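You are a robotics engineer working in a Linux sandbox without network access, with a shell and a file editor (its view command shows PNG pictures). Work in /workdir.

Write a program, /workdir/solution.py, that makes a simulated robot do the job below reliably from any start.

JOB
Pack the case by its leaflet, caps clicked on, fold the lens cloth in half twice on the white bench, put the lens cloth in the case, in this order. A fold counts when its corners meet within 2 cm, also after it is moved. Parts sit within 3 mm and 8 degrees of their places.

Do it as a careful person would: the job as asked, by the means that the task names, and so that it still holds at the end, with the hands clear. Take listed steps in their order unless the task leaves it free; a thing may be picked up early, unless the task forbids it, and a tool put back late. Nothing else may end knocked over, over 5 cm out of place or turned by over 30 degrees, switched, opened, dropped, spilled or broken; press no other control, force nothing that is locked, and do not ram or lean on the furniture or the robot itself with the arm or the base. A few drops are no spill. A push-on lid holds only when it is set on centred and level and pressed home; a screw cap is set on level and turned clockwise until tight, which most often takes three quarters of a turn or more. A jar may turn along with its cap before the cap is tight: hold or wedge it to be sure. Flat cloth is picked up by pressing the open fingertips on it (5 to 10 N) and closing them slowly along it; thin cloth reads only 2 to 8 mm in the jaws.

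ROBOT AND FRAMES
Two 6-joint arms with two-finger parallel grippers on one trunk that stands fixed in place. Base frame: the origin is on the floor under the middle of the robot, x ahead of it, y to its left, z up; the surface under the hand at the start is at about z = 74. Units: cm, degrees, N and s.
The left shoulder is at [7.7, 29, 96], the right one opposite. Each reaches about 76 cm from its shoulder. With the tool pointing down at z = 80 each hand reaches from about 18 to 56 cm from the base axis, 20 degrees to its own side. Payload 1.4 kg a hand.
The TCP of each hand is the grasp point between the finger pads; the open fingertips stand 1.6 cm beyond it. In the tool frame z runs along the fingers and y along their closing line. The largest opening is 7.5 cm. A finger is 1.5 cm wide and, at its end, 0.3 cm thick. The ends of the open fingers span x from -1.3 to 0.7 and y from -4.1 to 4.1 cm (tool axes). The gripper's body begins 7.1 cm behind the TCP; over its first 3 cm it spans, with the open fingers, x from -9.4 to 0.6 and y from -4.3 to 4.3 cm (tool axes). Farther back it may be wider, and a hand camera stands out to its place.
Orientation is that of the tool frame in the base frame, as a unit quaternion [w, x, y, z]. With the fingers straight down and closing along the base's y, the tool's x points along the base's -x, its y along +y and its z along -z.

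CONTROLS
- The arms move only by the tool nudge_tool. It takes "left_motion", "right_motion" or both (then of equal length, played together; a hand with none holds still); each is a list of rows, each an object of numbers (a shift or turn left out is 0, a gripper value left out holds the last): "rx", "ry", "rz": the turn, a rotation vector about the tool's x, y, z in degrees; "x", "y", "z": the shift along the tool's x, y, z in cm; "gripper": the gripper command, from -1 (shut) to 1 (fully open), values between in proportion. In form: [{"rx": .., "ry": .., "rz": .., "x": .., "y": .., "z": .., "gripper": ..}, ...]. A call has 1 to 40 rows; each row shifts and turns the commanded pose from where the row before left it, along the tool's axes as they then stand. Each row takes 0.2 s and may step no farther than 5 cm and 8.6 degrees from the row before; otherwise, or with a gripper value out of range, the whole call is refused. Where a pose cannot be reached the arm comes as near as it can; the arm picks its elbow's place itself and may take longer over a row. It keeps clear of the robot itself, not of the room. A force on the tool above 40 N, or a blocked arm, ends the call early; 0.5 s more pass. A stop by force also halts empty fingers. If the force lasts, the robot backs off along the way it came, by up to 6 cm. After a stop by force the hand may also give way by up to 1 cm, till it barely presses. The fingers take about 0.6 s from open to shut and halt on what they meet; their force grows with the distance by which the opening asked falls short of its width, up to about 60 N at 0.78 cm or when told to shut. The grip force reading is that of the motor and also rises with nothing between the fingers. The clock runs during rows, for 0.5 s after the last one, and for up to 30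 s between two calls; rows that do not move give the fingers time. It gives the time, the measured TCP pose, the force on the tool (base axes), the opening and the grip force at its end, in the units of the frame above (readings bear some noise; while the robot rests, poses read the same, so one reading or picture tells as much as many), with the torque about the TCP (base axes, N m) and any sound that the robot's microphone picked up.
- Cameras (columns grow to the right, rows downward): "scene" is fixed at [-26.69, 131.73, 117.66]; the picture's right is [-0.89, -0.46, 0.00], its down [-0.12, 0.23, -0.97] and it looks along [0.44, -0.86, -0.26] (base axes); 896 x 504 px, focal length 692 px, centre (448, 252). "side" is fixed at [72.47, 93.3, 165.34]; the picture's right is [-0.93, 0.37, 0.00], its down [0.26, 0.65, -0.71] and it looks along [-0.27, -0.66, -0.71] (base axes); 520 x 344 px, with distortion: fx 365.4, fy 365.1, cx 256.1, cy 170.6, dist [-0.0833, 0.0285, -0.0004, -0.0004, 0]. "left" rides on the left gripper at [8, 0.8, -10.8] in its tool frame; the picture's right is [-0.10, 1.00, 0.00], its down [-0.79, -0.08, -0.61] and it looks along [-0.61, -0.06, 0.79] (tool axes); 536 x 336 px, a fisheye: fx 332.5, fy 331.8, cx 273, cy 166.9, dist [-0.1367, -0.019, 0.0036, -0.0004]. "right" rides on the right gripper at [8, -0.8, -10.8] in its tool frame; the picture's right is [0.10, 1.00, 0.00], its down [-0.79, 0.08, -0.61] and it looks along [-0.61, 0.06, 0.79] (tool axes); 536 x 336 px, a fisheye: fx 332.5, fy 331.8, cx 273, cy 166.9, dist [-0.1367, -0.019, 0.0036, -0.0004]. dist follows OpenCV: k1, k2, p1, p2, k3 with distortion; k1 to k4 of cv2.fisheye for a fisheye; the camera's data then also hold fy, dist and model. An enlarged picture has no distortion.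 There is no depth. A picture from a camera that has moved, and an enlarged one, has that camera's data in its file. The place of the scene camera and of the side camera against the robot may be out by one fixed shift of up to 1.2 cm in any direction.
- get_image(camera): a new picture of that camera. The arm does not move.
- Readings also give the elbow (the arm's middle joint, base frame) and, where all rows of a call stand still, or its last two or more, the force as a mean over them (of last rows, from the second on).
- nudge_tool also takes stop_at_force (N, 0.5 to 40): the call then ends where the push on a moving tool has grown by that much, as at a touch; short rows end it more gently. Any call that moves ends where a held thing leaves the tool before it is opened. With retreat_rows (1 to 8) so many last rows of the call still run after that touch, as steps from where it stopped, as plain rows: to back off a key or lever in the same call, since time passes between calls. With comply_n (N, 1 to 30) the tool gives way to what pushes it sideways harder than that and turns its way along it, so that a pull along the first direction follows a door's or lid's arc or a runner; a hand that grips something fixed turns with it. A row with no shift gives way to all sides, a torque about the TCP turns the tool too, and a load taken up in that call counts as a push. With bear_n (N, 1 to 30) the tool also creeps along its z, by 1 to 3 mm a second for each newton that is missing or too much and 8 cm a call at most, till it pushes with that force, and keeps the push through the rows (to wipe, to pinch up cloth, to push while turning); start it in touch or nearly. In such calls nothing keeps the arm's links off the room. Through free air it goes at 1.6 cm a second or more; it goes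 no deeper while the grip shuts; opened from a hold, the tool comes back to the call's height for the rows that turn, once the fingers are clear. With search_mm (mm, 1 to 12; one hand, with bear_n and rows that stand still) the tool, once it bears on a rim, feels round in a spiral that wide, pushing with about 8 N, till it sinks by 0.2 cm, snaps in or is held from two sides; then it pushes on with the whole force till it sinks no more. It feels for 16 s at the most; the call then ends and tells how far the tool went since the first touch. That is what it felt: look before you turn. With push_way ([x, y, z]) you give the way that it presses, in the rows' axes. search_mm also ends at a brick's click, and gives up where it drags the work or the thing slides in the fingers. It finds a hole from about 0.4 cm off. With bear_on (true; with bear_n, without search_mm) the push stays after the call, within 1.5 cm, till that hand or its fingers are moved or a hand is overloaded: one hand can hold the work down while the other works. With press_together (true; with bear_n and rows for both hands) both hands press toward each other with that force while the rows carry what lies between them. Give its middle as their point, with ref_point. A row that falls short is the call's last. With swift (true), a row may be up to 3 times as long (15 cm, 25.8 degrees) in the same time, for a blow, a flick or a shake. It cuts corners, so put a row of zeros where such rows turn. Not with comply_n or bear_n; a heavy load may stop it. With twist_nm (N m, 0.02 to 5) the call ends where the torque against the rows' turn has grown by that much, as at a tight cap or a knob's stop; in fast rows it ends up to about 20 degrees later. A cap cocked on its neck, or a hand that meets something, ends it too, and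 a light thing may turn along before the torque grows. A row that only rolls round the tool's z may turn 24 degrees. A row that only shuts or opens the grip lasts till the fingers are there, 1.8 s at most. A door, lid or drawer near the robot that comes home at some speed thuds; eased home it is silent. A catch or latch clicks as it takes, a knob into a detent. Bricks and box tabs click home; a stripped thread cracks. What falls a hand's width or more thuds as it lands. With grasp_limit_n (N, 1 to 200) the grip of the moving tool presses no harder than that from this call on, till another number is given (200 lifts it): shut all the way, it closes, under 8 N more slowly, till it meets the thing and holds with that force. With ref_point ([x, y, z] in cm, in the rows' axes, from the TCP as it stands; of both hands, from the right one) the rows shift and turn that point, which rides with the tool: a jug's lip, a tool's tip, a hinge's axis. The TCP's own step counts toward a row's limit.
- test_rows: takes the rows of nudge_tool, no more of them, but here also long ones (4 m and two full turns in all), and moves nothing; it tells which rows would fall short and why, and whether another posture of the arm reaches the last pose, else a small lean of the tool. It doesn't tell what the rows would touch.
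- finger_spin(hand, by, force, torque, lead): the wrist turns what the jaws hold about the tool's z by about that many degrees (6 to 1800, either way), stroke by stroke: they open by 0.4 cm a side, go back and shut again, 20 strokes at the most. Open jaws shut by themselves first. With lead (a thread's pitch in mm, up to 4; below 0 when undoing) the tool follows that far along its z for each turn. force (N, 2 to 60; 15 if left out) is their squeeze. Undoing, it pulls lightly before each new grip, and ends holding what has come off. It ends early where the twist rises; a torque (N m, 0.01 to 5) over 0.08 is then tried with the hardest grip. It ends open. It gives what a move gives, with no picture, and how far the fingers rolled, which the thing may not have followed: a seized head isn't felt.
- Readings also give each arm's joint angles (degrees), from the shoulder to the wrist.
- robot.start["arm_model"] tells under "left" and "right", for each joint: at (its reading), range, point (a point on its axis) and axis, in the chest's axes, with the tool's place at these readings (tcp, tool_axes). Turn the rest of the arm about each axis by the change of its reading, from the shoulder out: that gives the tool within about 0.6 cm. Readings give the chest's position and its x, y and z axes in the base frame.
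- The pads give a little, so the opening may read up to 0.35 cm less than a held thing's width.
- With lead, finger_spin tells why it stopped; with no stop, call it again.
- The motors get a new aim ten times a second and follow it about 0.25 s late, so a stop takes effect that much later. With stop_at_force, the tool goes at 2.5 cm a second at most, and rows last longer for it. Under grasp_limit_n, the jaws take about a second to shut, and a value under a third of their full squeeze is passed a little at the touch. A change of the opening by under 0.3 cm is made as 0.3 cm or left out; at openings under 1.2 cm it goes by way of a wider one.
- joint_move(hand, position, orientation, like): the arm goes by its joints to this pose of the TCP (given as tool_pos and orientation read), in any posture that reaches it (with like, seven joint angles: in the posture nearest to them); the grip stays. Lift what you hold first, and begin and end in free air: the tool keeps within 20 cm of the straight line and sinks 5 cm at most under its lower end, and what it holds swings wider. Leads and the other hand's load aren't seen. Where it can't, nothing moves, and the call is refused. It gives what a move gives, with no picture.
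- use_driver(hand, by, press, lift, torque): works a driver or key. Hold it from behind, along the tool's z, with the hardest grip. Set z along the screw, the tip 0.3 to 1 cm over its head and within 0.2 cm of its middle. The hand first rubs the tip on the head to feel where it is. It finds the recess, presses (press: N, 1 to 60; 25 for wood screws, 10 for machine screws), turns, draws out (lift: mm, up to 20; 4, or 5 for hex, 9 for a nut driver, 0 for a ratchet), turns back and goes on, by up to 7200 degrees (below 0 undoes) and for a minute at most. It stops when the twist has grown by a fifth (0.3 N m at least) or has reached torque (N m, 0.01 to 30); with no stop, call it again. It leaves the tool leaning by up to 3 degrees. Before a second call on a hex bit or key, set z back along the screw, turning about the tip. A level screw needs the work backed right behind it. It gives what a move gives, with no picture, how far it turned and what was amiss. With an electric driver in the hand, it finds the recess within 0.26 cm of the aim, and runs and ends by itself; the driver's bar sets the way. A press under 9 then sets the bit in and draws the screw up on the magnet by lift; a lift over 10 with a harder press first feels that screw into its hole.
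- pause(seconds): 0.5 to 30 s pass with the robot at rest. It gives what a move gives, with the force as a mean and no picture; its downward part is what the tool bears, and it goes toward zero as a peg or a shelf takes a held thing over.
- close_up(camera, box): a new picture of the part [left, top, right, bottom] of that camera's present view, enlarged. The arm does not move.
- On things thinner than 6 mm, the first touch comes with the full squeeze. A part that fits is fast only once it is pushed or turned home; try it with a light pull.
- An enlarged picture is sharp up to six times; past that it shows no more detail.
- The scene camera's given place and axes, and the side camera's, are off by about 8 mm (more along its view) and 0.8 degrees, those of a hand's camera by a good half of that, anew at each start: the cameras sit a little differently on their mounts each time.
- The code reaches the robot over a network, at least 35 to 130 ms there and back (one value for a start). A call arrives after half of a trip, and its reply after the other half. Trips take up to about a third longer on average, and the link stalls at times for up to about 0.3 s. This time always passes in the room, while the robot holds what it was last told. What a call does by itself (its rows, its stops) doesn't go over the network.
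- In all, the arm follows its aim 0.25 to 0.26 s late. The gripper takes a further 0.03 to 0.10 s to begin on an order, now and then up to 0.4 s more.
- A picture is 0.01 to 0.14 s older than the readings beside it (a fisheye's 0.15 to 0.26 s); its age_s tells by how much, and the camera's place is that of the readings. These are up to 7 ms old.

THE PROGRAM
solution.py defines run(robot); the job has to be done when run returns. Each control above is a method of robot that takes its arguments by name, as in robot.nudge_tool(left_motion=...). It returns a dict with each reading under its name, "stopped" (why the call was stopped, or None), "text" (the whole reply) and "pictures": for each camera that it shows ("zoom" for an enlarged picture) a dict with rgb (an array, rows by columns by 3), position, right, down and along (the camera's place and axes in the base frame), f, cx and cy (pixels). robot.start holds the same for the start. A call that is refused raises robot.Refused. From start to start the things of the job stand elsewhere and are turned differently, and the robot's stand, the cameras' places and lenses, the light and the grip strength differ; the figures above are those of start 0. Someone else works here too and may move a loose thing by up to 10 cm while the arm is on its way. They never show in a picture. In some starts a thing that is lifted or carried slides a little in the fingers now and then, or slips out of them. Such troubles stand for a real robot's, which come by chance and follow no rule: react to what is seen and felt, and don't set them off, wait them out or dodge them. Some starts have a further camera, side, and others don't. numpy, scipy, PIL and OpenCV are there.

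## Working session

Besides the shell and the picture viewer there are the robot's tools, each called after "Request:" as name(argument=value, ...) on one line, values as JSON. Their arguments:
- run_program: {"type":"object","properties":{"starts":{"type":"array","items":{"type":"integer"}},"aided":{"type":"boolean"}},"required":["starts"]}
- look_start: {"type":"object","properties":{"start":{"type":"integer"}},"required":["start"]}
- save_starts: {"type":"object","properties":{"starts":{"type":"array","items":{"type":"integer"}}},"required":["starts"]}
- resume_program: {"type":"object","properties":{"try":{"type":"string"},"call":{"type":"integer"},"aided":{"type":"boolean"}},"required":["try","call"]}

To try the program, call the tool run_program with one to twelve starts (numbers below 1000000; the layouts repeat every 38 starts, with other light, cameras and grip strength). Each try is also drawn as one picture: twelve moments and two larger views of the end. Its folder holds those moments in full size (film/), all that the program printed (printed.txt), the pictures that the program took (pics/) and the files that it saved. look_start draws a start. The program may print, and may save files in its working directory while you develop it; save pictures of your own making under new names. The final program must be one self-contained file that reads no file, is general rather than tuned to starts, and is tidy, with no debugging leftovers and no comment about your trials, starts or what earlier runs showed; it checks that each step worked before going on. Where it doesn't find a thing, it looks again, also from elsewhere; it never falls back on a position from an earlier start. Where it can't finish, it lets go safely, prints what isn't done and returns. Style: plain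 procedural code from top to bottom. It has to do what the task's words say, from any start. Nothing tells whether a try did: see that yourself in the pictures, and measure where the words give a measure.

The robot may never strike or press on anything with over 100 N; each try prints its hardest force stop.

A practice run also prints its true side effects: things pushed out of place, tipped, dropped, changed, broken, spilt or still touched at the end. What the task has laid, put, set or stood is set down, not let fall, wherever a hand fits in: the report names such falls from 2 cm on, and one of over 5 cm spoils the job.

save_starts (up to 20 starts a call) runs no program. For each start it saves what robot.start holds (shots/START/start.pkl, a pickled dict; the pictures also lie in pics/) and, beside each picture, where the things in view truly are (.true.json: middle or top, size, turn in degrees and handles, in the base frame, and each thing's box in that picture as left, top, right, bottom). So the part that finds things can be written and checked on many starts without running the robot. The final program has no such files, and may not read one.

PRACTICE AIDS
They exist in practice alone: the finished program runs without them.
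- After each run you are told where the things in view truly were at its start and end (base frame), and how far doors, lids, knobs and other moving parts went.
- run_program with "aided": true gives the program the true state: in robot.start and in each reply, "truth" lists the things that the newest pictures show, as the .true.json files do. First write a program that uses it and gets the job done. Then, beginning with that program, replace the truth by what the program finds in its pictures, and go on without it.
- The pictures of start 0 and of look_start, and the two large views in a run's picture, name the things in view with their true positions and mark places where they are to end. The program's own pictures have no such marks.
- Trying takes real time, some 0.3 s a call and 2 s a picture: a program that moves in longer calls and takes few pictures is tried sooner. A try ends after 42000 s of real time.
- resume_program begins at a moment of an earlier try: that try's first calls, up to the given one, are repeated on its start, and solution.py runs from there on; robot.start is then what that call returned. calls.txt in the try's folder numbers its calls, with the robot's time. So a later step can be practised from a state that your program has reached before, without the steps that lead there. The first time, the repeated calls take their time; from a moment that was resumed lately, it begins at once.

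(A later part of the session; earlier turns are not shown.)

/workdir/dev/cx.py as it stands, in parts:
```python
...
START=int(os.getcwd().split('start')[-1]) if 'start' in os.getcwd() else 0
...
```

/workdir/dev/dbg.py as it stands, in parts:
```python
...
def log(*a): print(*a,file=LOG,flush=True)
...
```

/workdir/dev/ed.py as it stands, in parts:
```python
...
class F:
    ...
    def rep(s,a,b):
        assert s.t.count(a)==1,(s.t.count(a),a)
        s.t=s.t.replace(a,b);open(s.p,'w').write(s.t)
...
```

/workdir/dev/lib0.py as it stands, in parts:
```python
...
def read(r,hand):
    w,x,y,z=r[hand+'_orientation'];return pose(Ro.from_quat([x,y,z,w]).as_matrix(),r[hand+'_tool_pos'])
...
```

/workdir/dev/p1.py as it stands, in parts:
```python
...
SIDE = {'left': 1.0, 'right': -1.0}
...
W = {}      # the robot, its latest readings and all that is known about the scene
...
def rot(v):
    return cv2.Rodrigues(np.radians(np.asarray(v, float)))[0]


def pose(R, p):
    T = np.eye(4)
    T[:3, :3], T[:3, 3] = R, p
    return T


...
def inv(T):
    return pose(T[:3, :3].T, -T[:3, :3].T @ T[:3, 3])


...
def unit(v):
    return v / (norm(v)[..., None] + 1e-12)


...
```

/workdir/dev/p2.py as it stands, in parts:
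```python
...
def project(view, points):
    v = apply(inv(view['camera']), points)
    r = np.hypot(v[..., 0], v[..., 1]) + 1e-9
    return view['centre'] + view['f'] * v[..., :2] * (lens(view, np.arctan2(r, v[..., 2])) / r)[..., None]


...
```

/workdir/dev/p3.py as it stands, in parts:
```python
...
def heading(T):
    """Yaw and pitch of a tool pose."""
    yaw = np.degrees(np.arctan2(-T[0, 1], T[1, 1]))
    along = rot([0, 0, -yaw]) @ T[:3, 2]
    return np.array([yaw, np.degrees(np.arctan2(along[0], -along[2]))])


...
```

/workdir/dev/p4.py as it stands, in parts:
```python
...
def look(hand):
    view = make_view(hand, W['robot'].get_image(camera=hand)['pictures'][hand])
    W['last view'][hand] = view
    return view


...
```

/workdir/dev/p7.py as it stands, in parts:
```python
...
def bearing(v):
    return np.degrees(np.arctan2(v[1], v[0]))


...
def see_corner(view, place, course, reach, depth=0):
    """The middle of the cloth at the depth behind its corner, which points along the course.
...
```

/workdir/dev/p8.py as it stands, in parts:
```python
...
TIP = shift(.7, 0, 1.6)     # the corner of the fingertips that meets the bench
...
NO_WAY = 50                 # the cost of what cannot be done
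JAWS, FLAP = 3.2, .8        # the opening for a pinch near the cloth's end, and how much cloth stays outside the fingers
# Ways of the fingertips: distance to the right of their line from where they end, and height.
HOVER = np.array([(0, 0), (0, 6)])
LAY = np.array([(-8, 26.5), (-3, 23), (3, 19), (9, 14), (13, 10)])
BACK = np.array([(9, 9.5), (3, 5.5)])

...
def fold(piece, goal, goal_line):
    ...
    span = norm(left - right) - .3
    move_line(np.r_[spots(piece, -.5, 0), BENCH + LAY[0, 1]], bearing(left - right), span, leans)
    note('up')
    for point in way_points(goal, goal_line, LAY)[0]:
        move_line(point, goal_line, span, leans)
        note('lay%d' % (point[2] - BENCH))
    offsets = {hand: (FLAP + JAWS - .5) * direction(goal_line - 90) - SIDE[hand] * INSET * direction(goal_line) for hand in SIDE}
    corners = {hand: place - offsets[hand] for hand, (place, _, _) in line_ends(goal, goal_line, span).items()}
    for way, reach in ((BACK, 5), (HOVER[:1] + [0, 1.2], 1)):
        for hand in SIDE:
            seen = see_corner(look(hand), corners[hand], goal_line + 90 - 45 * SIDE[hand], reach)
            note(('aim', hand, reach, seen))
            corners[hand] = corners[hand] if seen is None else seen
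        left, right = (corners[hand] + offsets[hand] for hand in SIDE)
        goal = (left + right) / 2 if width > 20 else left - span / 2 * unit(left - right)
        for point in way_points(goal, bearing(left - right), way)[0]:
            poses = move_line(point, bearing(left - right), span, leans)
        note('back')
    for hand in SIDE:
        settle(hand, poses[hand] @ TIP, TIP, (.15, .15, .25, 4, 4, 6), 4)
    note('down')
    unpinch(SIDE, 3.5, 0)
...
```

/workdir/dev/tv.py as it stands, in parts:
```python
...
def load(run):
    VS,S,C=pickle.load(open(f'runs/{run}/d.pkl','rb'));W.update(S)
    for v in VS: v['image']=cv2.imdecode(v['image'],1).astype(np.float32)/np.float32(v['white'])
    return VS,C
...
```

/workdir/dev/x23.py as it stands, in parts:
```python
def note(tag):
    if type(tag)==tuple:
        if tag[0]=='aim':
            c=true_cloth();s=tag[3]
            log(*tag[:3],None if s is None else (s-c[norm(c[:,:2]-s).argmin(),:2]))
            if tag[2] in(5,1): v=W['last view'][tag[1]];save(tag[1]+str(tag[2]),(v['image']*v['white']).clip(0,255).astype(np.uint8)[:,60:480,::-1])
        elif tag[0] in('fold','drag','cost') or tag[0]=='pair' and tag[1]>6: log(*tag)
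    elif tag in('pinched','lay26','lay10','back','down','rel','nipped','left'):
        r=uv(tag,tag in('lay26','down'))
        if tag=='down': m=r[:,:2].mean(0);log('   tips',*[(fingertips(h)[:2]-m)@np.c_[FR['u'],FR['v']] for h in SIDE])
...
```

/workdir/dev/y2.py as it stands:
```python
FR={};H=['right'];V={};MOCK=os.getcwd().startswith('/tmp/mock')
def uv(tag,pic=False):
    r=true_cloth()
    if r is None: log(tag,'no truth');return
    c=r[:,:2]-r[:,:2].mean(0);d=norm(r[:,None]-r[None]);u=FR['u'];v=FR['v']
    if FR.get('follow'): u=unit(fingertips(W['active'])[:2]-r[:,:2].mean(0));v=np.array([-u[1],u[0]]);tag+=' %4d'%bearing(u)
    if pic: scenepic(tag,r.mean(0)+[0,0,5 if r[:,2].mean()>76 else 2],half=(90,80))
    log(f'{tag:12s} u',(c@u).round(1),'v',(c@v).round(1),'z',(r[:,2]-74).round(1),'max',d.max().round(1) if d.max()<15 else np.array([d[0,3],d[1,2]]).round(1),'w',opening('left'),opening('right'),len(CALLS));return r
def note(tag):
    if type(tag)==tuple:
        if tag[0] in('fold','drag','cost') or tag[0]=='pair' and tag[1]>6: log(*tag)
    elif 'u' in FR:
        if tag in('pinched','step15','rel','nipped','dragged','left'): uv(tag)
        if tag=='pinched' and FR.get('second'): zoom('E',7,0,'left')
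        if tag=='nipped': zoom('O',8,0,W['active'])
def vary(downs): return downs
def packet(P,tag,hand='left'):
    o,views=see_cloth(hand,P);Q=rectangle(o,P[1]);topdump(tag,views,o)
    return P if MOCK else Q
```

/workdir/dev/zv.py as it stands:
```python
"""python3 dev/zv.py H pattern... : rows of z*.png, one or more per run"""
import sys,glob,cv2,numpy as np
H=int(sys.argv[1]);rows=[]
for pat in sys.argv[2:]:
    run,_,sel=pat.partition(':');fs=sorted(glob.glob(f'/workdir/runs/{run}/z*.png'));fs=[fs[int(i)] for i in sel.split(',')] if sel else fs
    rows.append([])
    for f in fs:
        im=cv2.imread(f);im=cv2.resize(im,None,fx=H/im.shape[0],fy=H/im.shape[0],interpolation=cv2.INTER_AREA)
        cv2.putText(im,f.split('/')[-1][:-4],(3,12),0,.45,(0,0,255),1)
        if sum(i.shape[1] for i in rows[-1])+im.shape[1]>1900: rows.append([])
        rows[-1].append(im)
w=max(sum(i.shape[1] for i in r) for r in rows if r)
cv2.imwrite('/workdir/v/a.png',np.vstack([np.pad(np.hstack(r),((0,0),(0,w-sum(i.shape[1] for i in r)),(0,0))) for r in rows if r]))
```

View /workdir/v/a.png

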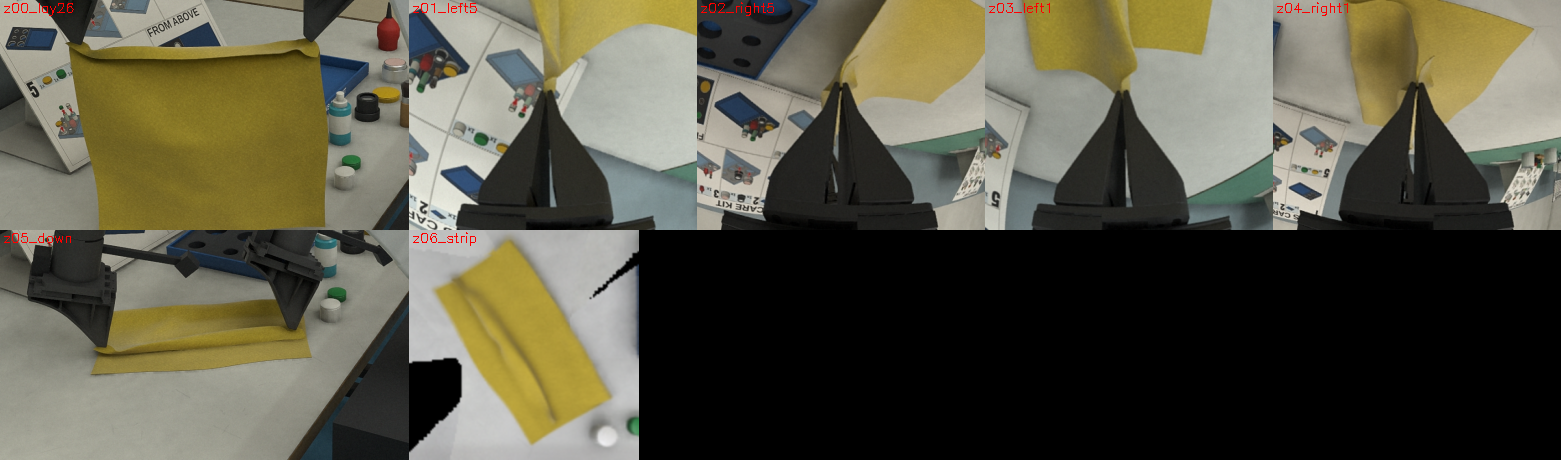

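```bash
cd /workdir/dev; cat > t53.py <<'E'
from tv import *
import re
from scipy.optimize import least_squares
for run in sys.argv[1:]:
    VS,C=load(run);L=open(f'runs/{run}/log.txt').read()
    n0=int(re.search(r'FLAT call (\d+)',L).group(1));K=np.array(eval(re.search(r'^flat (\[\[.*?\]\])',L,re.M).group(1)));m=K.mean(0)
    print(run,'off',*[W['offset'][h].round(1) for h in SIDE])
    for v in VS:
        if not (n0-8<=v['n']<=n0+13 or v['n']<40 and 'slide' not in L) or v['dist'] is None: continue
        S=[see_corner(v,k[:2],bearing(k-m),2.5) for k in K];ok=[i for i in range(4) if S[i] is not None]
        if len(ok)<3: continue
        px=np.array([project(v,np.r_[S[i]+.22*unit(K[i]-m)[:2],74.15]) for i in ok]);cam=v['camera'].copy();tip=(v['tool']@TIP)[:3,3]
        def res(x):
            v['camera']=pose(rot(x[3:])@cam[:3,:3],tip+x[:3]+rot(x[3:])@(cam[:3,3]-tip));return np.r_[(project(v,K[ok])-px).ravel()/.8,x/[1.5,1.5,1.5,3,3,3]]
        r=least_squares(res,np.zeros(6),diff_step=None,x_scale=1);sd=np.sqrt(np.diag(np.linalg.inv(r.jac.T@r.jac)))
        print('  ',v['n'],v['hand'],len(ok),tip.round(0),heading(v['tool']).round(),'err',r.x.round(1),'sd',sd[3:5].round(1))
E
python3 t53.py 045_start{4,11,30,14,5} 046_start{23,14,11,5}
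```

```text
045_start4 off [-0.1 -0.   1.6  1.6 -0.5  0.7] [ 0.1 -0.3  1.2  3.4  1.6  0.7]
   8 right 3 [ 41. -10.  86.] [45. 20.] err [ 0.6 -1.4  0.5 -0.5  0.6  2. ] sd [0.4 0.5]
   35 left 3 [36. 35. 90.] [ 0. -5.] err [ 0.9  0.1  0.2 -0.  -1.   0.2] sd [2.  1.4]
   37 left 3 [52. 12. 90.] [90. -5.] err [ 0.5  0.4 -0.2 -0.2 -0.7  0.4] sd [1.2 1.9]
   42 left 3 [39. 21. 91.] [ 90. -20.] err [ 0.6  0.1  0.2  0.  -1.7  0.4] sd [0.9 1.1]
   45 right 3 [46. 13. 81.] [88. 35.] err [ 0.4 -0.1 -0.2 -1.2 -0.6  0. ] sd [0.4 0.6]
045_start11 off [-0.4  0.6  0.6 -2.8 -1.5  3.6] [-0.4 -0.6  1.5  0.5  0.  -0.7]
   8 right 4 [ 42. -16.  87.] [44. 20.] err [-0.7 -1.   0.2 -0.1  0.2  0.5] sd [0.3 0.3]
   31 left 3 [40. 18. 90.] [-30.  -6.] err [ 0.2 -0.4  0.3 -0.  -0.3  0.5] sd [0.5 1.6]
   37 left 3 [44. 10. 90.] [90. -5.] err [-0.4  0.1  0.   0.1 -0.9  0.6] sd [0.8 2.2]
   40 right 4 [49.  8. 81.] [79. 35.] err [-0.2  0.1 -0.2 -0.9 -0.1  0.6] sd [0.2 0.3]
045_start30 off [ 0.   0.8  0.4 -1.1  2.1  0. ] [ 0.1 -0.4  1.4 -3.2  1.   0.1]
   8 right 3 [ 43. -16.  86.] [45. 20.] err [-0.5 -1.1  0.9 -1.4  0.8  1.3] sd [0.5 0.4]
   29 left 3 [28. -1. 90.] [-0. -5.] err [-0.1 -0.1  0.2 -1.  -1.1 -0.4] sd [1.  0.7]
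   35 left 3 [46. 15. 90.] [90. -5.] err [-0.1  0.3  0.3 -0.8 -0.7 -0.1] sd [0.7 0.8]
   39 left 3 [32. 26. 91.] [30. -5.] err [ 0.   0.3  0.1 -0.7 -1.2  0.1] sd [1.4 0.8]
   42 right 4 [51.  4. 81.] [97. 35.] err [-0.3  0.2 -0.3 -0.8  0.2  0.5] sd [0.2 0.3]
   44 right 3 [50.  3. 85.] [97. 35.] err [-0.7  0.5 -0.1 -1.5 -0.3 -0.2] sd [0.8 0.7]
   46 right 3 [47.  1. 84.] [96. 30.] err [-1.   0.3 -0.2 -1.2 -0.1 -0. ] sd [0.6 0.7]
045_start14 off [-0.1  0.8  0.9  3.   0.1 -1.2] [-0.4  0.5  0.3  1.2 -0.2  2.7]
   46 left 3 [47. 30. 91.] [-60.  -4.] err [-0.  -0.4  0.1 -0.8 -0.9  0.2] sd [1.1 1. ]
   55 right 3 [50. 12. 81.] [86. 45.] err [ 2.8 -0.2  1.6 -3.1  1.5  6.2] sd [0.6 0.5]
045_start5 off [ 0.   0.4  0.6 -2.7 -0.2  2.2] [-0.1 -0.4  1.   1.4 -0.2  0.8]
   59 right 4 [42. 12. 81.] [91. 25.] err [-0.1 -0.5 -0.3 -0.8 -0.5  0.3] sd [0.2 0.4]
   61 right 3 [42. 12. 86.] [91. 25.] err [ 0.3 -0.   0.  -1.7 -0.   0.7] sd [1.3 0.6]
046_start23 off [ 0.1  0.1  0.5  3.4  2.5 -2.4] [ 0.2  0.   0.7 -1.9  0.9 -1.1]
   8 right 4 [47. -7. 86.] [44. 20.] err [ 0.1 -0.1  0.3 -0.1  0.2  1.3] sd [0.3 0.3]
   40 right 3 [35. 18. 80.] [74. 25.] err [ 0.2  0.   0.8 -2.9  0.3  0.7] sd [0.7 0.4]
046_start14 off [-0.1  0.7  1.2  2.8  0.1 -1. ] [-0.4  0.7  1.   0.3  0.1  2.6]
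   8 right 4 [51. -4. 87.] [47. 20.] err [ 0.5 -1.   0.2 -0.1 -0.1 -0.2] sd [0.3 0.4]
   12 right 3 [47. -7. 87.] [23. 33.] err [ 0.1 -1.   0.4  0.2  0.2 -0.7] sd [0.5 0.4]
   35 left 3 [48. 18. 91.] [90. -5.] err [-0.1 -0.1  0.3 -0.7 -0.1  0.2] sd [1.1 2. ]
   40 right 3 [45. 18. 80.] [82. 35.] err [-0.1 -1.   1.3 -2.7  0.3  1.7] sd [0.6 0.4]
046_start11 off [ 0.2  0.3  0.6 -2.5 -1.4  3.8] [-0.6 -0.8  1.9  0.3  0.  -0.7]
   8 right 4 [ 42. -16.  87.] [44. 20.] err [-0.6 -1.   0.2 -0.   0.2  0.2] sd [0.3 0.3]
   31 left 3 [40. 17. 90.] [-30.  -5.] err [ 0.6 -1.2  0.2 -0.7 -0.3  0.3] sd [0.5 1.6]
046_start5 off [ 0.1  0.4  0.5 -2.7 -0.5  2.2] [-0.  -0.2  0.7  1.4 -0.2  0.7]
   8 right 3 [41. -6. 86.] [46. 20.] err [ 0.5 -0.5  0.5 -0.6  0.8  0.2] sd [0.4 0.5]
   35 left 3 [47. 36. 90.] [-60.  -5.] err [ 0.1 -0.6  0.2 -1.   0.1 -0.4] sd [1.3 0.7]
```

```bash
cd /workdir/dev; python3 tv.py 046_start5:42,20:69,76 046_start5:36,8:90,100; grep -E 'STRIP' ../runs/046_start5/log.txt
```

```text
69 left [50.64 12.22 91.43] [62.17 15.46 83.88]
70 right [30.66 -3.42 89.79] [40.98  3.24 84.1 ]
73 left [47.14 21.38 89.46] [55.93 26.44 79.56]
74 right [26.4   4.39 85.44] [35.96 11.89 79.6 ]
92 right [44.9  -0.39 87.73] [38.9   8.71 79.75]
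94 left [27.46 30.02 88.22] [32.66 19.59 80.21]
STRIP call 90 (array([45.56, 20.36]), 120.96375465393066, 14.891997337341309, 28.183137893676758)
```

View /workdir/v/a.png

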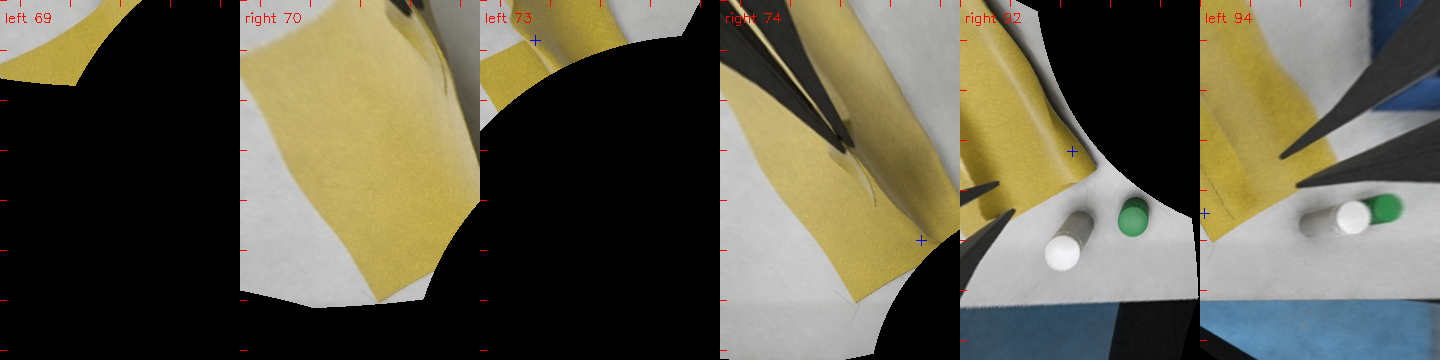

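```bash
cd /workdir/dev; python3 - <<'E'
from ed import F
f=F('p8.py')
f.rep("JAWS, FLAP = 3.2, .8 ","JAWS, FLAP = 4.2, .9 ")
f.rep("LAY = np.array([(-8, 26.5), (-3, 23), (3, 19), (9, 14), (13, 10)])","LAY = np.array([(-8, 25.5), (-3, 22), (3, 18), (9, 13), (12, 9)])")
f.rep("BACK = np.array([(9, 9.5), (3, 5.5)])","BACK = np.array([(8, 8.5), (2, 5.5)])")
s=open('p8.py').read()
a=s.index("    for way, reach in ((BACK, 5)");b=s.index("        left, right = (corners[hand] + offsets")
s=s[:a]+'''    reach = dict.fromkeys(SIDE, 5)
    for way in (BACK, FINISH()):
        for hand in SIDE:
            seen = see_corner(look(hand), corners[hand], goal_line + 90 - 45 * SIDE[hand], reach[hand])
            note(('aim', hand, reach[hand], seen))
            if seen is not None:
                corners[hand], reach[hand] = seen, 1
'''+s[b:]
open('p8.py','w').write(s)
E
cat >> x23.py <<'E'
def FINISH(): return np.array([[(-1.5,4),(-1.3,2.8),(0,1.0)],[(0,4),(0,2.8)]][START//38%2])
E
sed -i "s/if tag\[2\] in(5,1): v=/if 0: v=/; s/r=uv(tag,tag in('lay26','down'))/r=uv(tag,tag in('lay25','down'))/; s/'lay26','lay10','back','down'/'lay25','down'/" x23.py
./mk.sh p1.py p2.py p3.py p4.py p5.py p6.py p7.py p8.py dbg.py cx.py rx.py y0.py y2.py x23.py; timeout 550 python3 mock.py 23; grep -v settle /tmp/mock/log.txt | cut -c1-150 | tail -3
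```

```text
MOCK 23 done 51 calls 160 s sim 40 s real
strip rect [50.65 27.82] [74.65 27.65 27.71] 4
STRIP call 82 (array([48.06, 22.07]), 120, 13.966816902160645, 27.52155113220215)
cost lay down the twice folded cloth 2.9
```

Request:
run_program(starts=[23,61,4,42,5,43], aided=true)

```text
start 23: the program ran to its end; ended at 188 s after 105 calls; force stops 0; side effects: none; picture: runs/047_start23/film.png
truly, at the start (base frame, cm): polish tin middle [35.1, -39.2, 75.6], turned 99.0 degrees; eye loupe middle [44.4, -17.0, 75.8], turned 0.0 degrees; lens brush middle [43.0, -9.6, 77.8], turned -24.0 degrees; dust blower middle [37.4, -20.7, 78.6], turned -95.0 degrees; swab tube middle [32.8, -27.6, 77.5], turned -59.0 degrees; lens cleaner middle [43.8, -31.3, 78.1], turned 73.0 degrees; cleaner cap middle [41.1, 3.3, 75.3], turned -56.0 degrees; swab cap middle [33.9, 7.1, 74.7], turned -25.0 degrees; polish cap middle [33.4, -12.1, 74.6], turned 20.0 degrees; lens cloth middle [51.1, 27.5, 74.0], its own corners [[40.8, 45.5, 74.1], [33.4, 18.4, 74.1], [60.6, 10.4, 74.1], [68.1, 37.5, 74.1]], 100% lying open; white bench top [64.0, 3.5, 74.0], turned -90.0 degrees; case top [58.0, -20.9, 74.5], turned -90.0 degrees; blue case middle [58.0, -14.5, 75.2], turned -90.0 degrees
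truly, at the end (base frame, cm): polish tin middle [35.1, -39.2, 75.6], turned 99.0 degrees; eye loupe middle [44.4, -17.0, 75.8], turned 0.0 degrees; lens brush middle [43.0, -9.6, 77.8], turned -24.0 degrees; dust blower middle [37.4, -20.7, 78.6], turned -95.0 degrees; swab tube middle [32.8, -27.6, 77.5], turned -59.0 degrees; lens cleaner middle [43.8, -31.3, 78.1], turned 73.0 degrees; cleaner cap middle [41.1, 3.3, 75.3], turned -56.0 degrees; swab cap middle [33.9, 7.1, 74.7], turned -25.0 degrees; polish cap middle [33.4, -12.1, 74.6], turned 20.0 degrees; lens cloth middle [46.7, 23.4, 74.5], its own corners [[57.1, 33.6, 74.3], [33.2, 20.7, 74.2], [31.5, 22.9, 74.1], [56.7, 35.6, 74.1]], 51% lying open; white bench top [64.0, 3.5, 74.0], turned -90.0 degrees; case top [58.0, -20.9, 74.5], turned -90.0 degrees; blue case middle [58.0, -14.5, 75.2], turned -90.0 degrees
FAILED e corner of the cloth is not in sight')
<run_path>.Trouble: the corner of the cloth is not in sight

start 61: the program ran to its end; ended at 245 s after 151 calls; force stops 0; side effects: none; picture: runs/047_start61/film.png
truly, at the start (base frame, cm): polish tin middle [35.1, -39.2, 75.6], turned 99.0 degrees; eye loupe middle [44.4, -17.0, 75.8], turned 0.0 degrees; lens brush middle [43.0, -9.6, 77.8], turned -24.0 degrees; dust blower middle [37.4, -20.7, 78.6], turned -95.0 degrees; swab tube middle [32.8, -27.6, 77.5], turned -59.0 degrees; lens cleaner middle [43.8, -31.3, 78.1], turned 73.0 degrees; cleaner cap middle [41.1, 3.3, 75.3], turned -56.0 degrees; swab cap middle [33.9, 7.1, 74.7], turned -25.0 degrees; polish cap middle [33.4, -12.1, 74.6], turned 20.0 degrees; lens cloth middle [51.1, 27.5, 74.0], its own corners [[40.8, 45.5, 74.1], [33.4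, 18.4, 74.1], [60.6, 10.4, 74.1], [68.1, 37.5, 74.1]], 100% lying open; white bench top [64.0, 3.5, 74.0], turned -90.0 degrees; case top [58.0, -20.9, 74.5], turned -90.0 degrees; blue case middle [58.0, -14.5, 75.2], turned -90.0 degrees
truly, at the end (base frame, cm): polish tin middle [35.1, -39.2, 75.6], turned 99.0 degrees; eye loupe middle [44.4, -17.0, 75.8], turned 0.0 degrees; lens brush middle [43.0, -9.6, 77.8], turned -24.0 degrees; dust blower middle [37.4, -20.7, 78.6], turned -95.0 degrees; swab tube middle [32.8, -27.6, 77.5], turned -59.0 degrees; lens cleaner middle [43.8, -31.3, 78.1], turned 73.0 degrees; cleaner cap middle [41.1, 3.3, 75.3], turned -56.0 degrees; swab cap middle [33.9, 7.1, 74.7], turned -25.0 degrees; polish cap middle [33.4, -12.1, 74.6], turned 20.0 degrees; lens cloth middle [42.6, 16.6, 75.1], its own corners [[35.3, 18.1, 74.1], [46.3, 18.9, 74.6], [39.7, 24.0, 74.2], [35.7, 24.8, 74.1]], 26% lying open; white bench top [64.0, 3.5, 74.0], turned -90.0 degrees; case top [58.0, -20.9, 74.5], turned -90.0 degrees; blue case middle [58.0, -14.5, 75.2], turned -90.0 degrees

start 4: the program ran to its end; ended at 265 s after 155 calls; force stops 0; side effects: none; picture: runs/047_start4/film.png
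truly, at the start (base frame, cm): polish tin middle [31.2, -34.3, 75.6], turned -82.0 degrees; eye loupe middle [37.9, -22.4, 75.8], turned -93.0 degrees; lens brush middle [37.7, -28.2, 77.8], turned 51.0 degrees; dust blower middle [34.0, -43.2, 78.6], turned 106.0 degrees; swab tube middle [38.0, -8.8, 77.5], turned -84.0 degrees; lens cleaner middle [29.7, -26.4, 78.1], turned -116.0 degrees; cleaner cap middle [36.3, -3.0, 75.3], turned 171.0 degrees; swab cap middle [28.4, -4.0, 74.7], turned -64.0 degrees; polish cap middle [29.4, -19.3, 74.6], turned -78.0 degrees; lens cloth middle [47.6, 25.7, 74.0], its own corners [[33.2, 40.5, 74.1], [32.8, 12.4, 74.1], [61.1, 11.4, 74.1], [61.6, 39.5, 74.1]], 100% lying open; white bench top [59.0, -1.5, 74.0], turned -90.0 degrees; case top [53.0, -25.9, 74.5], turned -90.0 degrees; blue case middle [53.0, -19.5, 75.2], turned -90.0 degrees
truly, at the end (base frame, cm): polish tin middle [31.2, -34.3, 75.6], turned -82.0 degrees; eye loupe middle [37.9, -22.4, 75.8], turned -93.0 degrees; lens brush middle [37.7, -28.2, 77.8], turned 51.0 degrees; dust blower middle [34.0, -43.2, 78.6], turned 106.0 degrees; swab tube middle [38.0, -8.8, 77.5], turned -84.0 degrees; lens cleaner middle [29.7, -26.4, 78.1], turned -116.0 degrees; cleaner cap middle [36.3, -3.0, 75.3], turned 171.0 degrees; swab cap middle [28.4, -4.0, 74.7], turned -64.0 degrees; polish cap middle [29.4, -19.3, 74.6], turned -78.0 degrees; lens cloth middle [47.2, 10.6, 74.6], its own corners [[40.4, 14.9, 74.1], [43.1, 12.4, 74.3], [43.1, 16.0, 74.4], [39.6, 16.1, 74.1]], 24% lying open; white bench top [59.0, -1.5, 74.0], turned -90.0 degrees; case top [53.0, -25.9, 74.5], turned -90.0 degrees; blue case middle [53.0, -19.5, 75.2], turned -90.0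 degrees; leaflet middle [78.7, -11.6, 87.3], turned -82.0 degrees

start 42: the program ran to its end; ended at 262 s after 147 calls; force stops 0; side effects: none; picture: runs/047_start42/film.png
truly, at the start (base frame, cm): polish tin middle [31.2, -34.3, 75.6], turned -82.0 degrees; eye loupe middle [37.9, -22.4, 75.8], turned -93.0 degrees; lens brush middle [37.7, -28.2, 77.8], turned 51.0 degrees; dust blower middle [34.0, -43.2, 78.6], turned 106.0 degrees; swab tube middle [38.0, -8.8, 77.5], turned -84.0 degrees; lens cleaner middle [29.7, -26.4, 78.1], turned -116.0 degrees; cleaner cap middle [36.3, -3.0, 75.3], turned 171.0 degrees; swab cap middle [28.4, -4.0, 74.7], turned -64.0 degrees; polish cap middle [29.4, -19.3, 74.6], turned -78.0 degrees; lens cloth middle [47.6, 25.7, 74.0], its own corners [[33.2, 40.5, 74.1], [32.8, 12.4, 74.1], [61.1, 11.4, 74.1], [61.6, 39.5, 74.1]], 100% lying open; white bench top [59.0, -1.5, 74.0], turned -90.0 degrees; case top [53.0, -25.9, 74.5], turned -90.0 degrees; blue case middle [53.0, -19.5, 75.2], turned -90.0 degrees
truly, at the end (base frame, cm): polish tin middle [31.2, -34.3, 75.6], turned -82.0 degrees; eye loupe middle [37.9, -22.4, 75.8], turned -93.0 degrees; lens brush middle [37.7, -28.2, 77.8], turned 51.0 degrees; dust blower middle [34.0, -43.2, 78.6], turned 106.0 degrees; swab tube middle [38.0, -8.8, 77.5], turned -84.0 degrees; lens cleaner middle [29.7, -26.4, 78.1], turned -116.0 degrees; cleaner cap middle [36.3, -3.0, 75.3], turned 171.0 degrees; swab cap middle [28.4, -4.0, 74.7], turned -64.0 degrees; polish cap middle [29.4, -19.3, 74.6], turned -78.0 degrees; lens cloth middle [46.4, 8.3, 75.2], its own corners [[38.8, 12.4, 74.1], [41.3, 11.2, 77.6], [40.4, 12.5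, 74.2], [38.2, 14.4, 75.2]], 27% lying open; white bench top [59.0, -1.5, 74.0], turned -90.0 degrees; case top [53.0, -25.9, 74.5], turned -90.0 degrees; blue case middle [53.0, -19.5, 75.2], turned -90.0 degrees; leaflet middle [78.7, -11.6, 87.3], turned -82.0 degrees

start 5: the program ran to its end; ended at 192 s after 103 calls; force stops 0; side effects: none; picture: runs/047_start5/film.png
truly, at the start (base frame, cm): polish tin middle [38.4, -30.8, 75.6], turned 38.0 degrees; eye loupe middle [37.1, -14.2, 75.8], turned -1.0 degrees; lens brush middle [30.1, -13.9, 77.8], turned -83.0 degrees; dust blower middle [44.8, -44.4, 78.6], turned 178.0 degrees; swab tube middle [28.4, -23.6, 77.5], turned 72.0 degrees; lens cleaner middle [37.7, -4.5, 78.1], turned 145.0 degrees; cleaner cap middle [31.8, 7.7, 75.3], turned 27.0 degrees; swab cap middle [33.0, 2.2, 74.7], turned 22.0 degrees; polish cap middle [36.9, -22.5, 74.6], turned -29.0 degrees; lens cloth middle [47.9, 27.9, 74.0], its own corners [[32.5, 41.6, 74.1], [34.2, 13.5, 74.1], [62.5, 14.7, 74.1], [60.8, 42.8, 74.1]], 100% lying open; white bench top [59.0, 3.5, 74.0], turned -90.0 degrees; case top [53.0, -20.9, 74.5], turned -90.0 degrees; blue case middle [53.0, -14.5, 75.2], turned -90.0 degrees
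truly, at the end (base frame, cm): polish tin middle [38.4, -30.8, 75.6], turned 38.0 degrees; eye loupe middle [37.1, -14.2, 75.8], turned -1.0 degrees; lens brush middle [30.1, -13.9, 77.8], turned -83.0 degrees; dust blower middle [44.8, -44.4, 78.6], turned 178.0 degrees; swab tube middle [28.4, -23.6, 77.5], turned 72.0 degrees; lens cleaner middle [37.7, -4.5, 78.1], turned 145.0 degrees; cleaner cap middle [31.8, 7.7, 75.3], turned 27.0 degrees; swab cap middle [33.0, 2.2, 74.7], turned 22.0 degrees; polish cap middle [36.9, -22.5, 74.6], turned -29.0 degrees; lens cloth middle [44.9, 18.3, 74.3], its own corners [[55.5, 27.8, 74.2], [32.5, 12.9, 74.2], [30.1, 16.5, 74.1], [54.7, 30.2, 74.1]], 48% lying open; white bench top [59.0, 3.5, 74.0], turned -90.0 degrees; case top [53.0, -20.9, 74.5], turned -90.0 degrees; blue case middle [53.0, -14.5, 75.2], turned -90.0 degrees; leaflet middle [76.2, -0.9, 87.3], turned -96.0 degrees
FAILED e corner of the cloth is not in sight')
<run_path>.Trouble: the corner of the cloth is not in sight

start 43: the program ran to its end; ended at 264 s after 155 calls; force stops 0; side effects: none; picture: runs/047_start43/film.png
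truly, at the start (base frame, cm): polish tin middle [38.4, -30.8, 75.6], turned 38.0 degrees; eye loupe middle [37.1, -14.2, 75.8], turned -1.0 degrees; lens brush middle [30.1, -13.9, 77.8], turned -83.0 degrees; dust blower middle [44.8, -44.4, 78.6], turned 178.0 degrees; swab tube middle [28.4, -23.6, 77.5], turned 72.0 degrees; lens cleaner middle [37.7, -4.5, 78.1], turned 145.0 degrees; cleaner cap middle [31.8, 7.7, 75.3], turned 27.0 degrees; swab cap middle [33.0, 2.2, 74.7], turned 22.0 degrees; polish cap middle [36.9, -22.5, 74.6], turned -29.0 degrees; lens cloth middle [47.9, 27.9, 74.0], its own corners [[32.5, 41.6, 74.1], [34.2, 13.5, 74.1], [62.5, 14.7, 74.1], [60.8, 42.8, 74.1]], 100% lying open; white bench top [59.0, 3.5, 74.0], turned -90.0 degrees; case top [53.0, -20.9, 74.5], turned -90.0 degrees; blue case middle [53.0, -14.5, 75.2], turned -90.0 degrees
truly, at the end (base frame, cm): polish tin middle [38.4, -30.8, 75.6], turned 38.0 degrees; eye loupe middle [37.1, -14.2, 75.8], turned -1.0 degrees; lens brush middle [30.1, -13.9, 77.8], turned -83.0 degrees; dust blower middle [44.8, -44.4, 78.6], turned 178.0 degrees; swab tube middle [28.4, -23.6, 77.5], turned 72.0 degrees; lens cleaner middle [37.7, -4.5, 78.1], turned 145.0 degrees; cleaner cap middle [31.8, 7.7, 75.3], turned 27.0 degrees; swab cap middle [33.0, 2.2, 74.7], turned 22.0 degrees; polish cap middle [36.9, -22.5, 74.6], turned -29.0 degrees; lens cloth middle [38.8, 17.5, 75.1], its own corners [[32.7, 20.6, 74.5], [33.4, 15.5, 74.6], [32.4, 21.2, 75.0], [29.9, 21.6, 74.1]], 25% lying open; white bench top [59.0, 3.5, 74.0], turned -90.0 degrees; case top [53.0, -20.9, 74.5], turned -90.0 degrees; blue case middle [53.0, -14.5, 75.2], turned -90.0 degrees; leaflet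 middle [76.2, -0.9, 87.3], turned -96.0 degrees
```

```bash
cd /workdir; for s in 23 61 4 42 5 43; do echo == $s; grep -E '^(aim.* [51] |lay25|down|rel|   tips)' runs/047_start$s/log.txt | cut -c1-112 | head -${N:-8}; done; python3 dev/zv.py 160 047_start23 047_start61 047_start4 047_start42 047_start43
```

```text
== 23
lay25        u [-13.6  13.9  13.9 -14.2] v [ 0.1  1.6  0.  -1.7] z [25.3 24.5  1.   2.3] max [23.1 23.5] w 0.19 
aim left 5 [-1.14 -0.95]
aim right 5 [-0.16 -0.27]
aim left 1 [-1.17 -0.39]
aim right 1 None
down         u [-13.7  13.5  14.2 -14. ] v [-3.2 -0.3  2.6  1. ] z [0.2 0.2 0.1 0.1] max [4.2 3. ] w 0.19 0.19 7
   tips [-11.1   -3.28] [12.79 -2.19]
rel          u [-13.5  13.6  14.  -14.2] v [-1.6 -0.8  2.   0.4] z [0.3 0.2 0.1 0.1] max [2.  2.8] w 3.57 3.57 7
== 61
lay25        u [-13.7  13.8  13.9 -14. ] v [ 0.2  1.4  0.4 -2. ] z [24.9 24.2  1.3  2.2] max [22.8 22.9] w 0.19 
aim left 5 [-1.39 -0.78]
aim right 5 [-0.1  -0.71]
aim left 1 [-1.49 -0.38]
aim right 1 [-0.36 -0.24]
down         u [-13.8  13.7  14.1 -14. ] v [-3.5 -1.   3.3  1.2] z [2.3 1.1 0.1 0.1] max [5.2 4.4] w 0.19 0.19 7
   tips [-11.15  -3.06] [13.01 -1.35]
rel          u [-13.8  13.7  14.1 -14. ] v [-2.6 -0.5  2.6  0.4] z [0.2 0.2 0.1 0.1] max [3.  3.1] w 3.57 3.57 7
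== 4
lay25        u [-13.4  14.   13.6 -14.1] v [ 0.1  1.1  0.7 -2. ] z [24.4 23.6  0.9  2.5] max [22.  22.7] w 0.16 
aim left 5 [-0.98 -0.47]
aim right 5 [-0.18  0.27]
aim left 1 [-0.81 -0.24]
aim right 1 [-0.49  0.38]
down         u [-13.8  13.4  14.2 -13.8] v [-3.3  0.   2.7  0.6] z [0.1 0.2 0.1 0.2] max [3.9 2.8] w 0.16 0.16 7
   tips [-11.18  -3.67] [12.71 -1.42]
rel          u [-13.8  13.7  14.  -14. ] v [-3.  -0.5  2.8  0.7] z [0.1 0.2 0.1 0.2] max [3.7 3.3] w 3.56 3.56 7
== 42
lay25        u [-13.6  14.1  13.4 -13.9] v [-0.2  1.1  0.9 -1.7] z [24.4 24.1  1.3  2.4] max [22.1 22.8] w 0.19 
aim left 5 [-0.21  1.57]
aim right 5 [0.03 0.01]
aim left 1 None
aim right 1 None
down         u [-14.2  13.3  13.7 -12.8] v [-3.2 -0.3  3.7 -0.2] z [2.  1.5 0.1 0.1] max [3.9 4.3] w 0.19 0.17 7
   tips [-11.86  -3.11] [12.15 -1.44]
rel          u [-14.2  13.4  13.7 -12.9] v [-2.4 -0.3  3.3 -0.6] z [0.3 0.2 0.1 0.1] max [2.3 3.6] w 3.57 3.57 7
== 5
lay25        u [-13.7  13.2  14.2 -13.8] v [ 0.6  0.5  0.2 -1.3] z [25.5 23.5  1.7  2.3] max [23.3 21.8] w 0.19 
aim left 5 [-0.18 -0.57]
aim right 5 [0.34 0.03]
aim left 1 [-0.51 -0.17]
aim right 1 [0.24 0.26]
down         u [-13.8  13.6  14.2 -13.9] v [-2.1 -1.2  1.9  1.4] z [1.6 0.2 0.1 0.1] max [3.8 3.2] w 0.19 0.17 7
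   tips [-12.    -3.08] [12.38 -2.48]
rel          u [-13.6  13.7  14.  -14.1] v [-1.  -2.4  1.9  1.5] z [0.2 0.2 0.1 0.1] max [2.5 4.3] w 3.59 3.58 7
== 43
lay25        u [-13.8  13.6  14.  -13.8] v [-0.8  1.6  0.6 -1.4] z [24.9 24.4  1.5  2.1] max [22.8 22.9] w 0.16 
aim left 5 [-0.43 -0.1 ]
aim right 5 [ 0.4  -0.07]
aim left 1 [-0.5   0.11]
aim right 1 [0.32 0.25]
down         u [-13.7  13.6  14.1 -14. ] v [-4.  -0.2  2.9  1.3] z [1.8 1.9 0.1 0.1] max [5.5 3.7] w 0.16 0.18 7
   tips [-12.36  -3.05] [12.32 -1.65]
rel          u [-13.8  13.9  14.  -14.1] v [-1.8 -1.4  2.5  0.8] z [0.1 0.2 0.1 0.1] max [2.6 3.9] w 3.33 3.34 7
```

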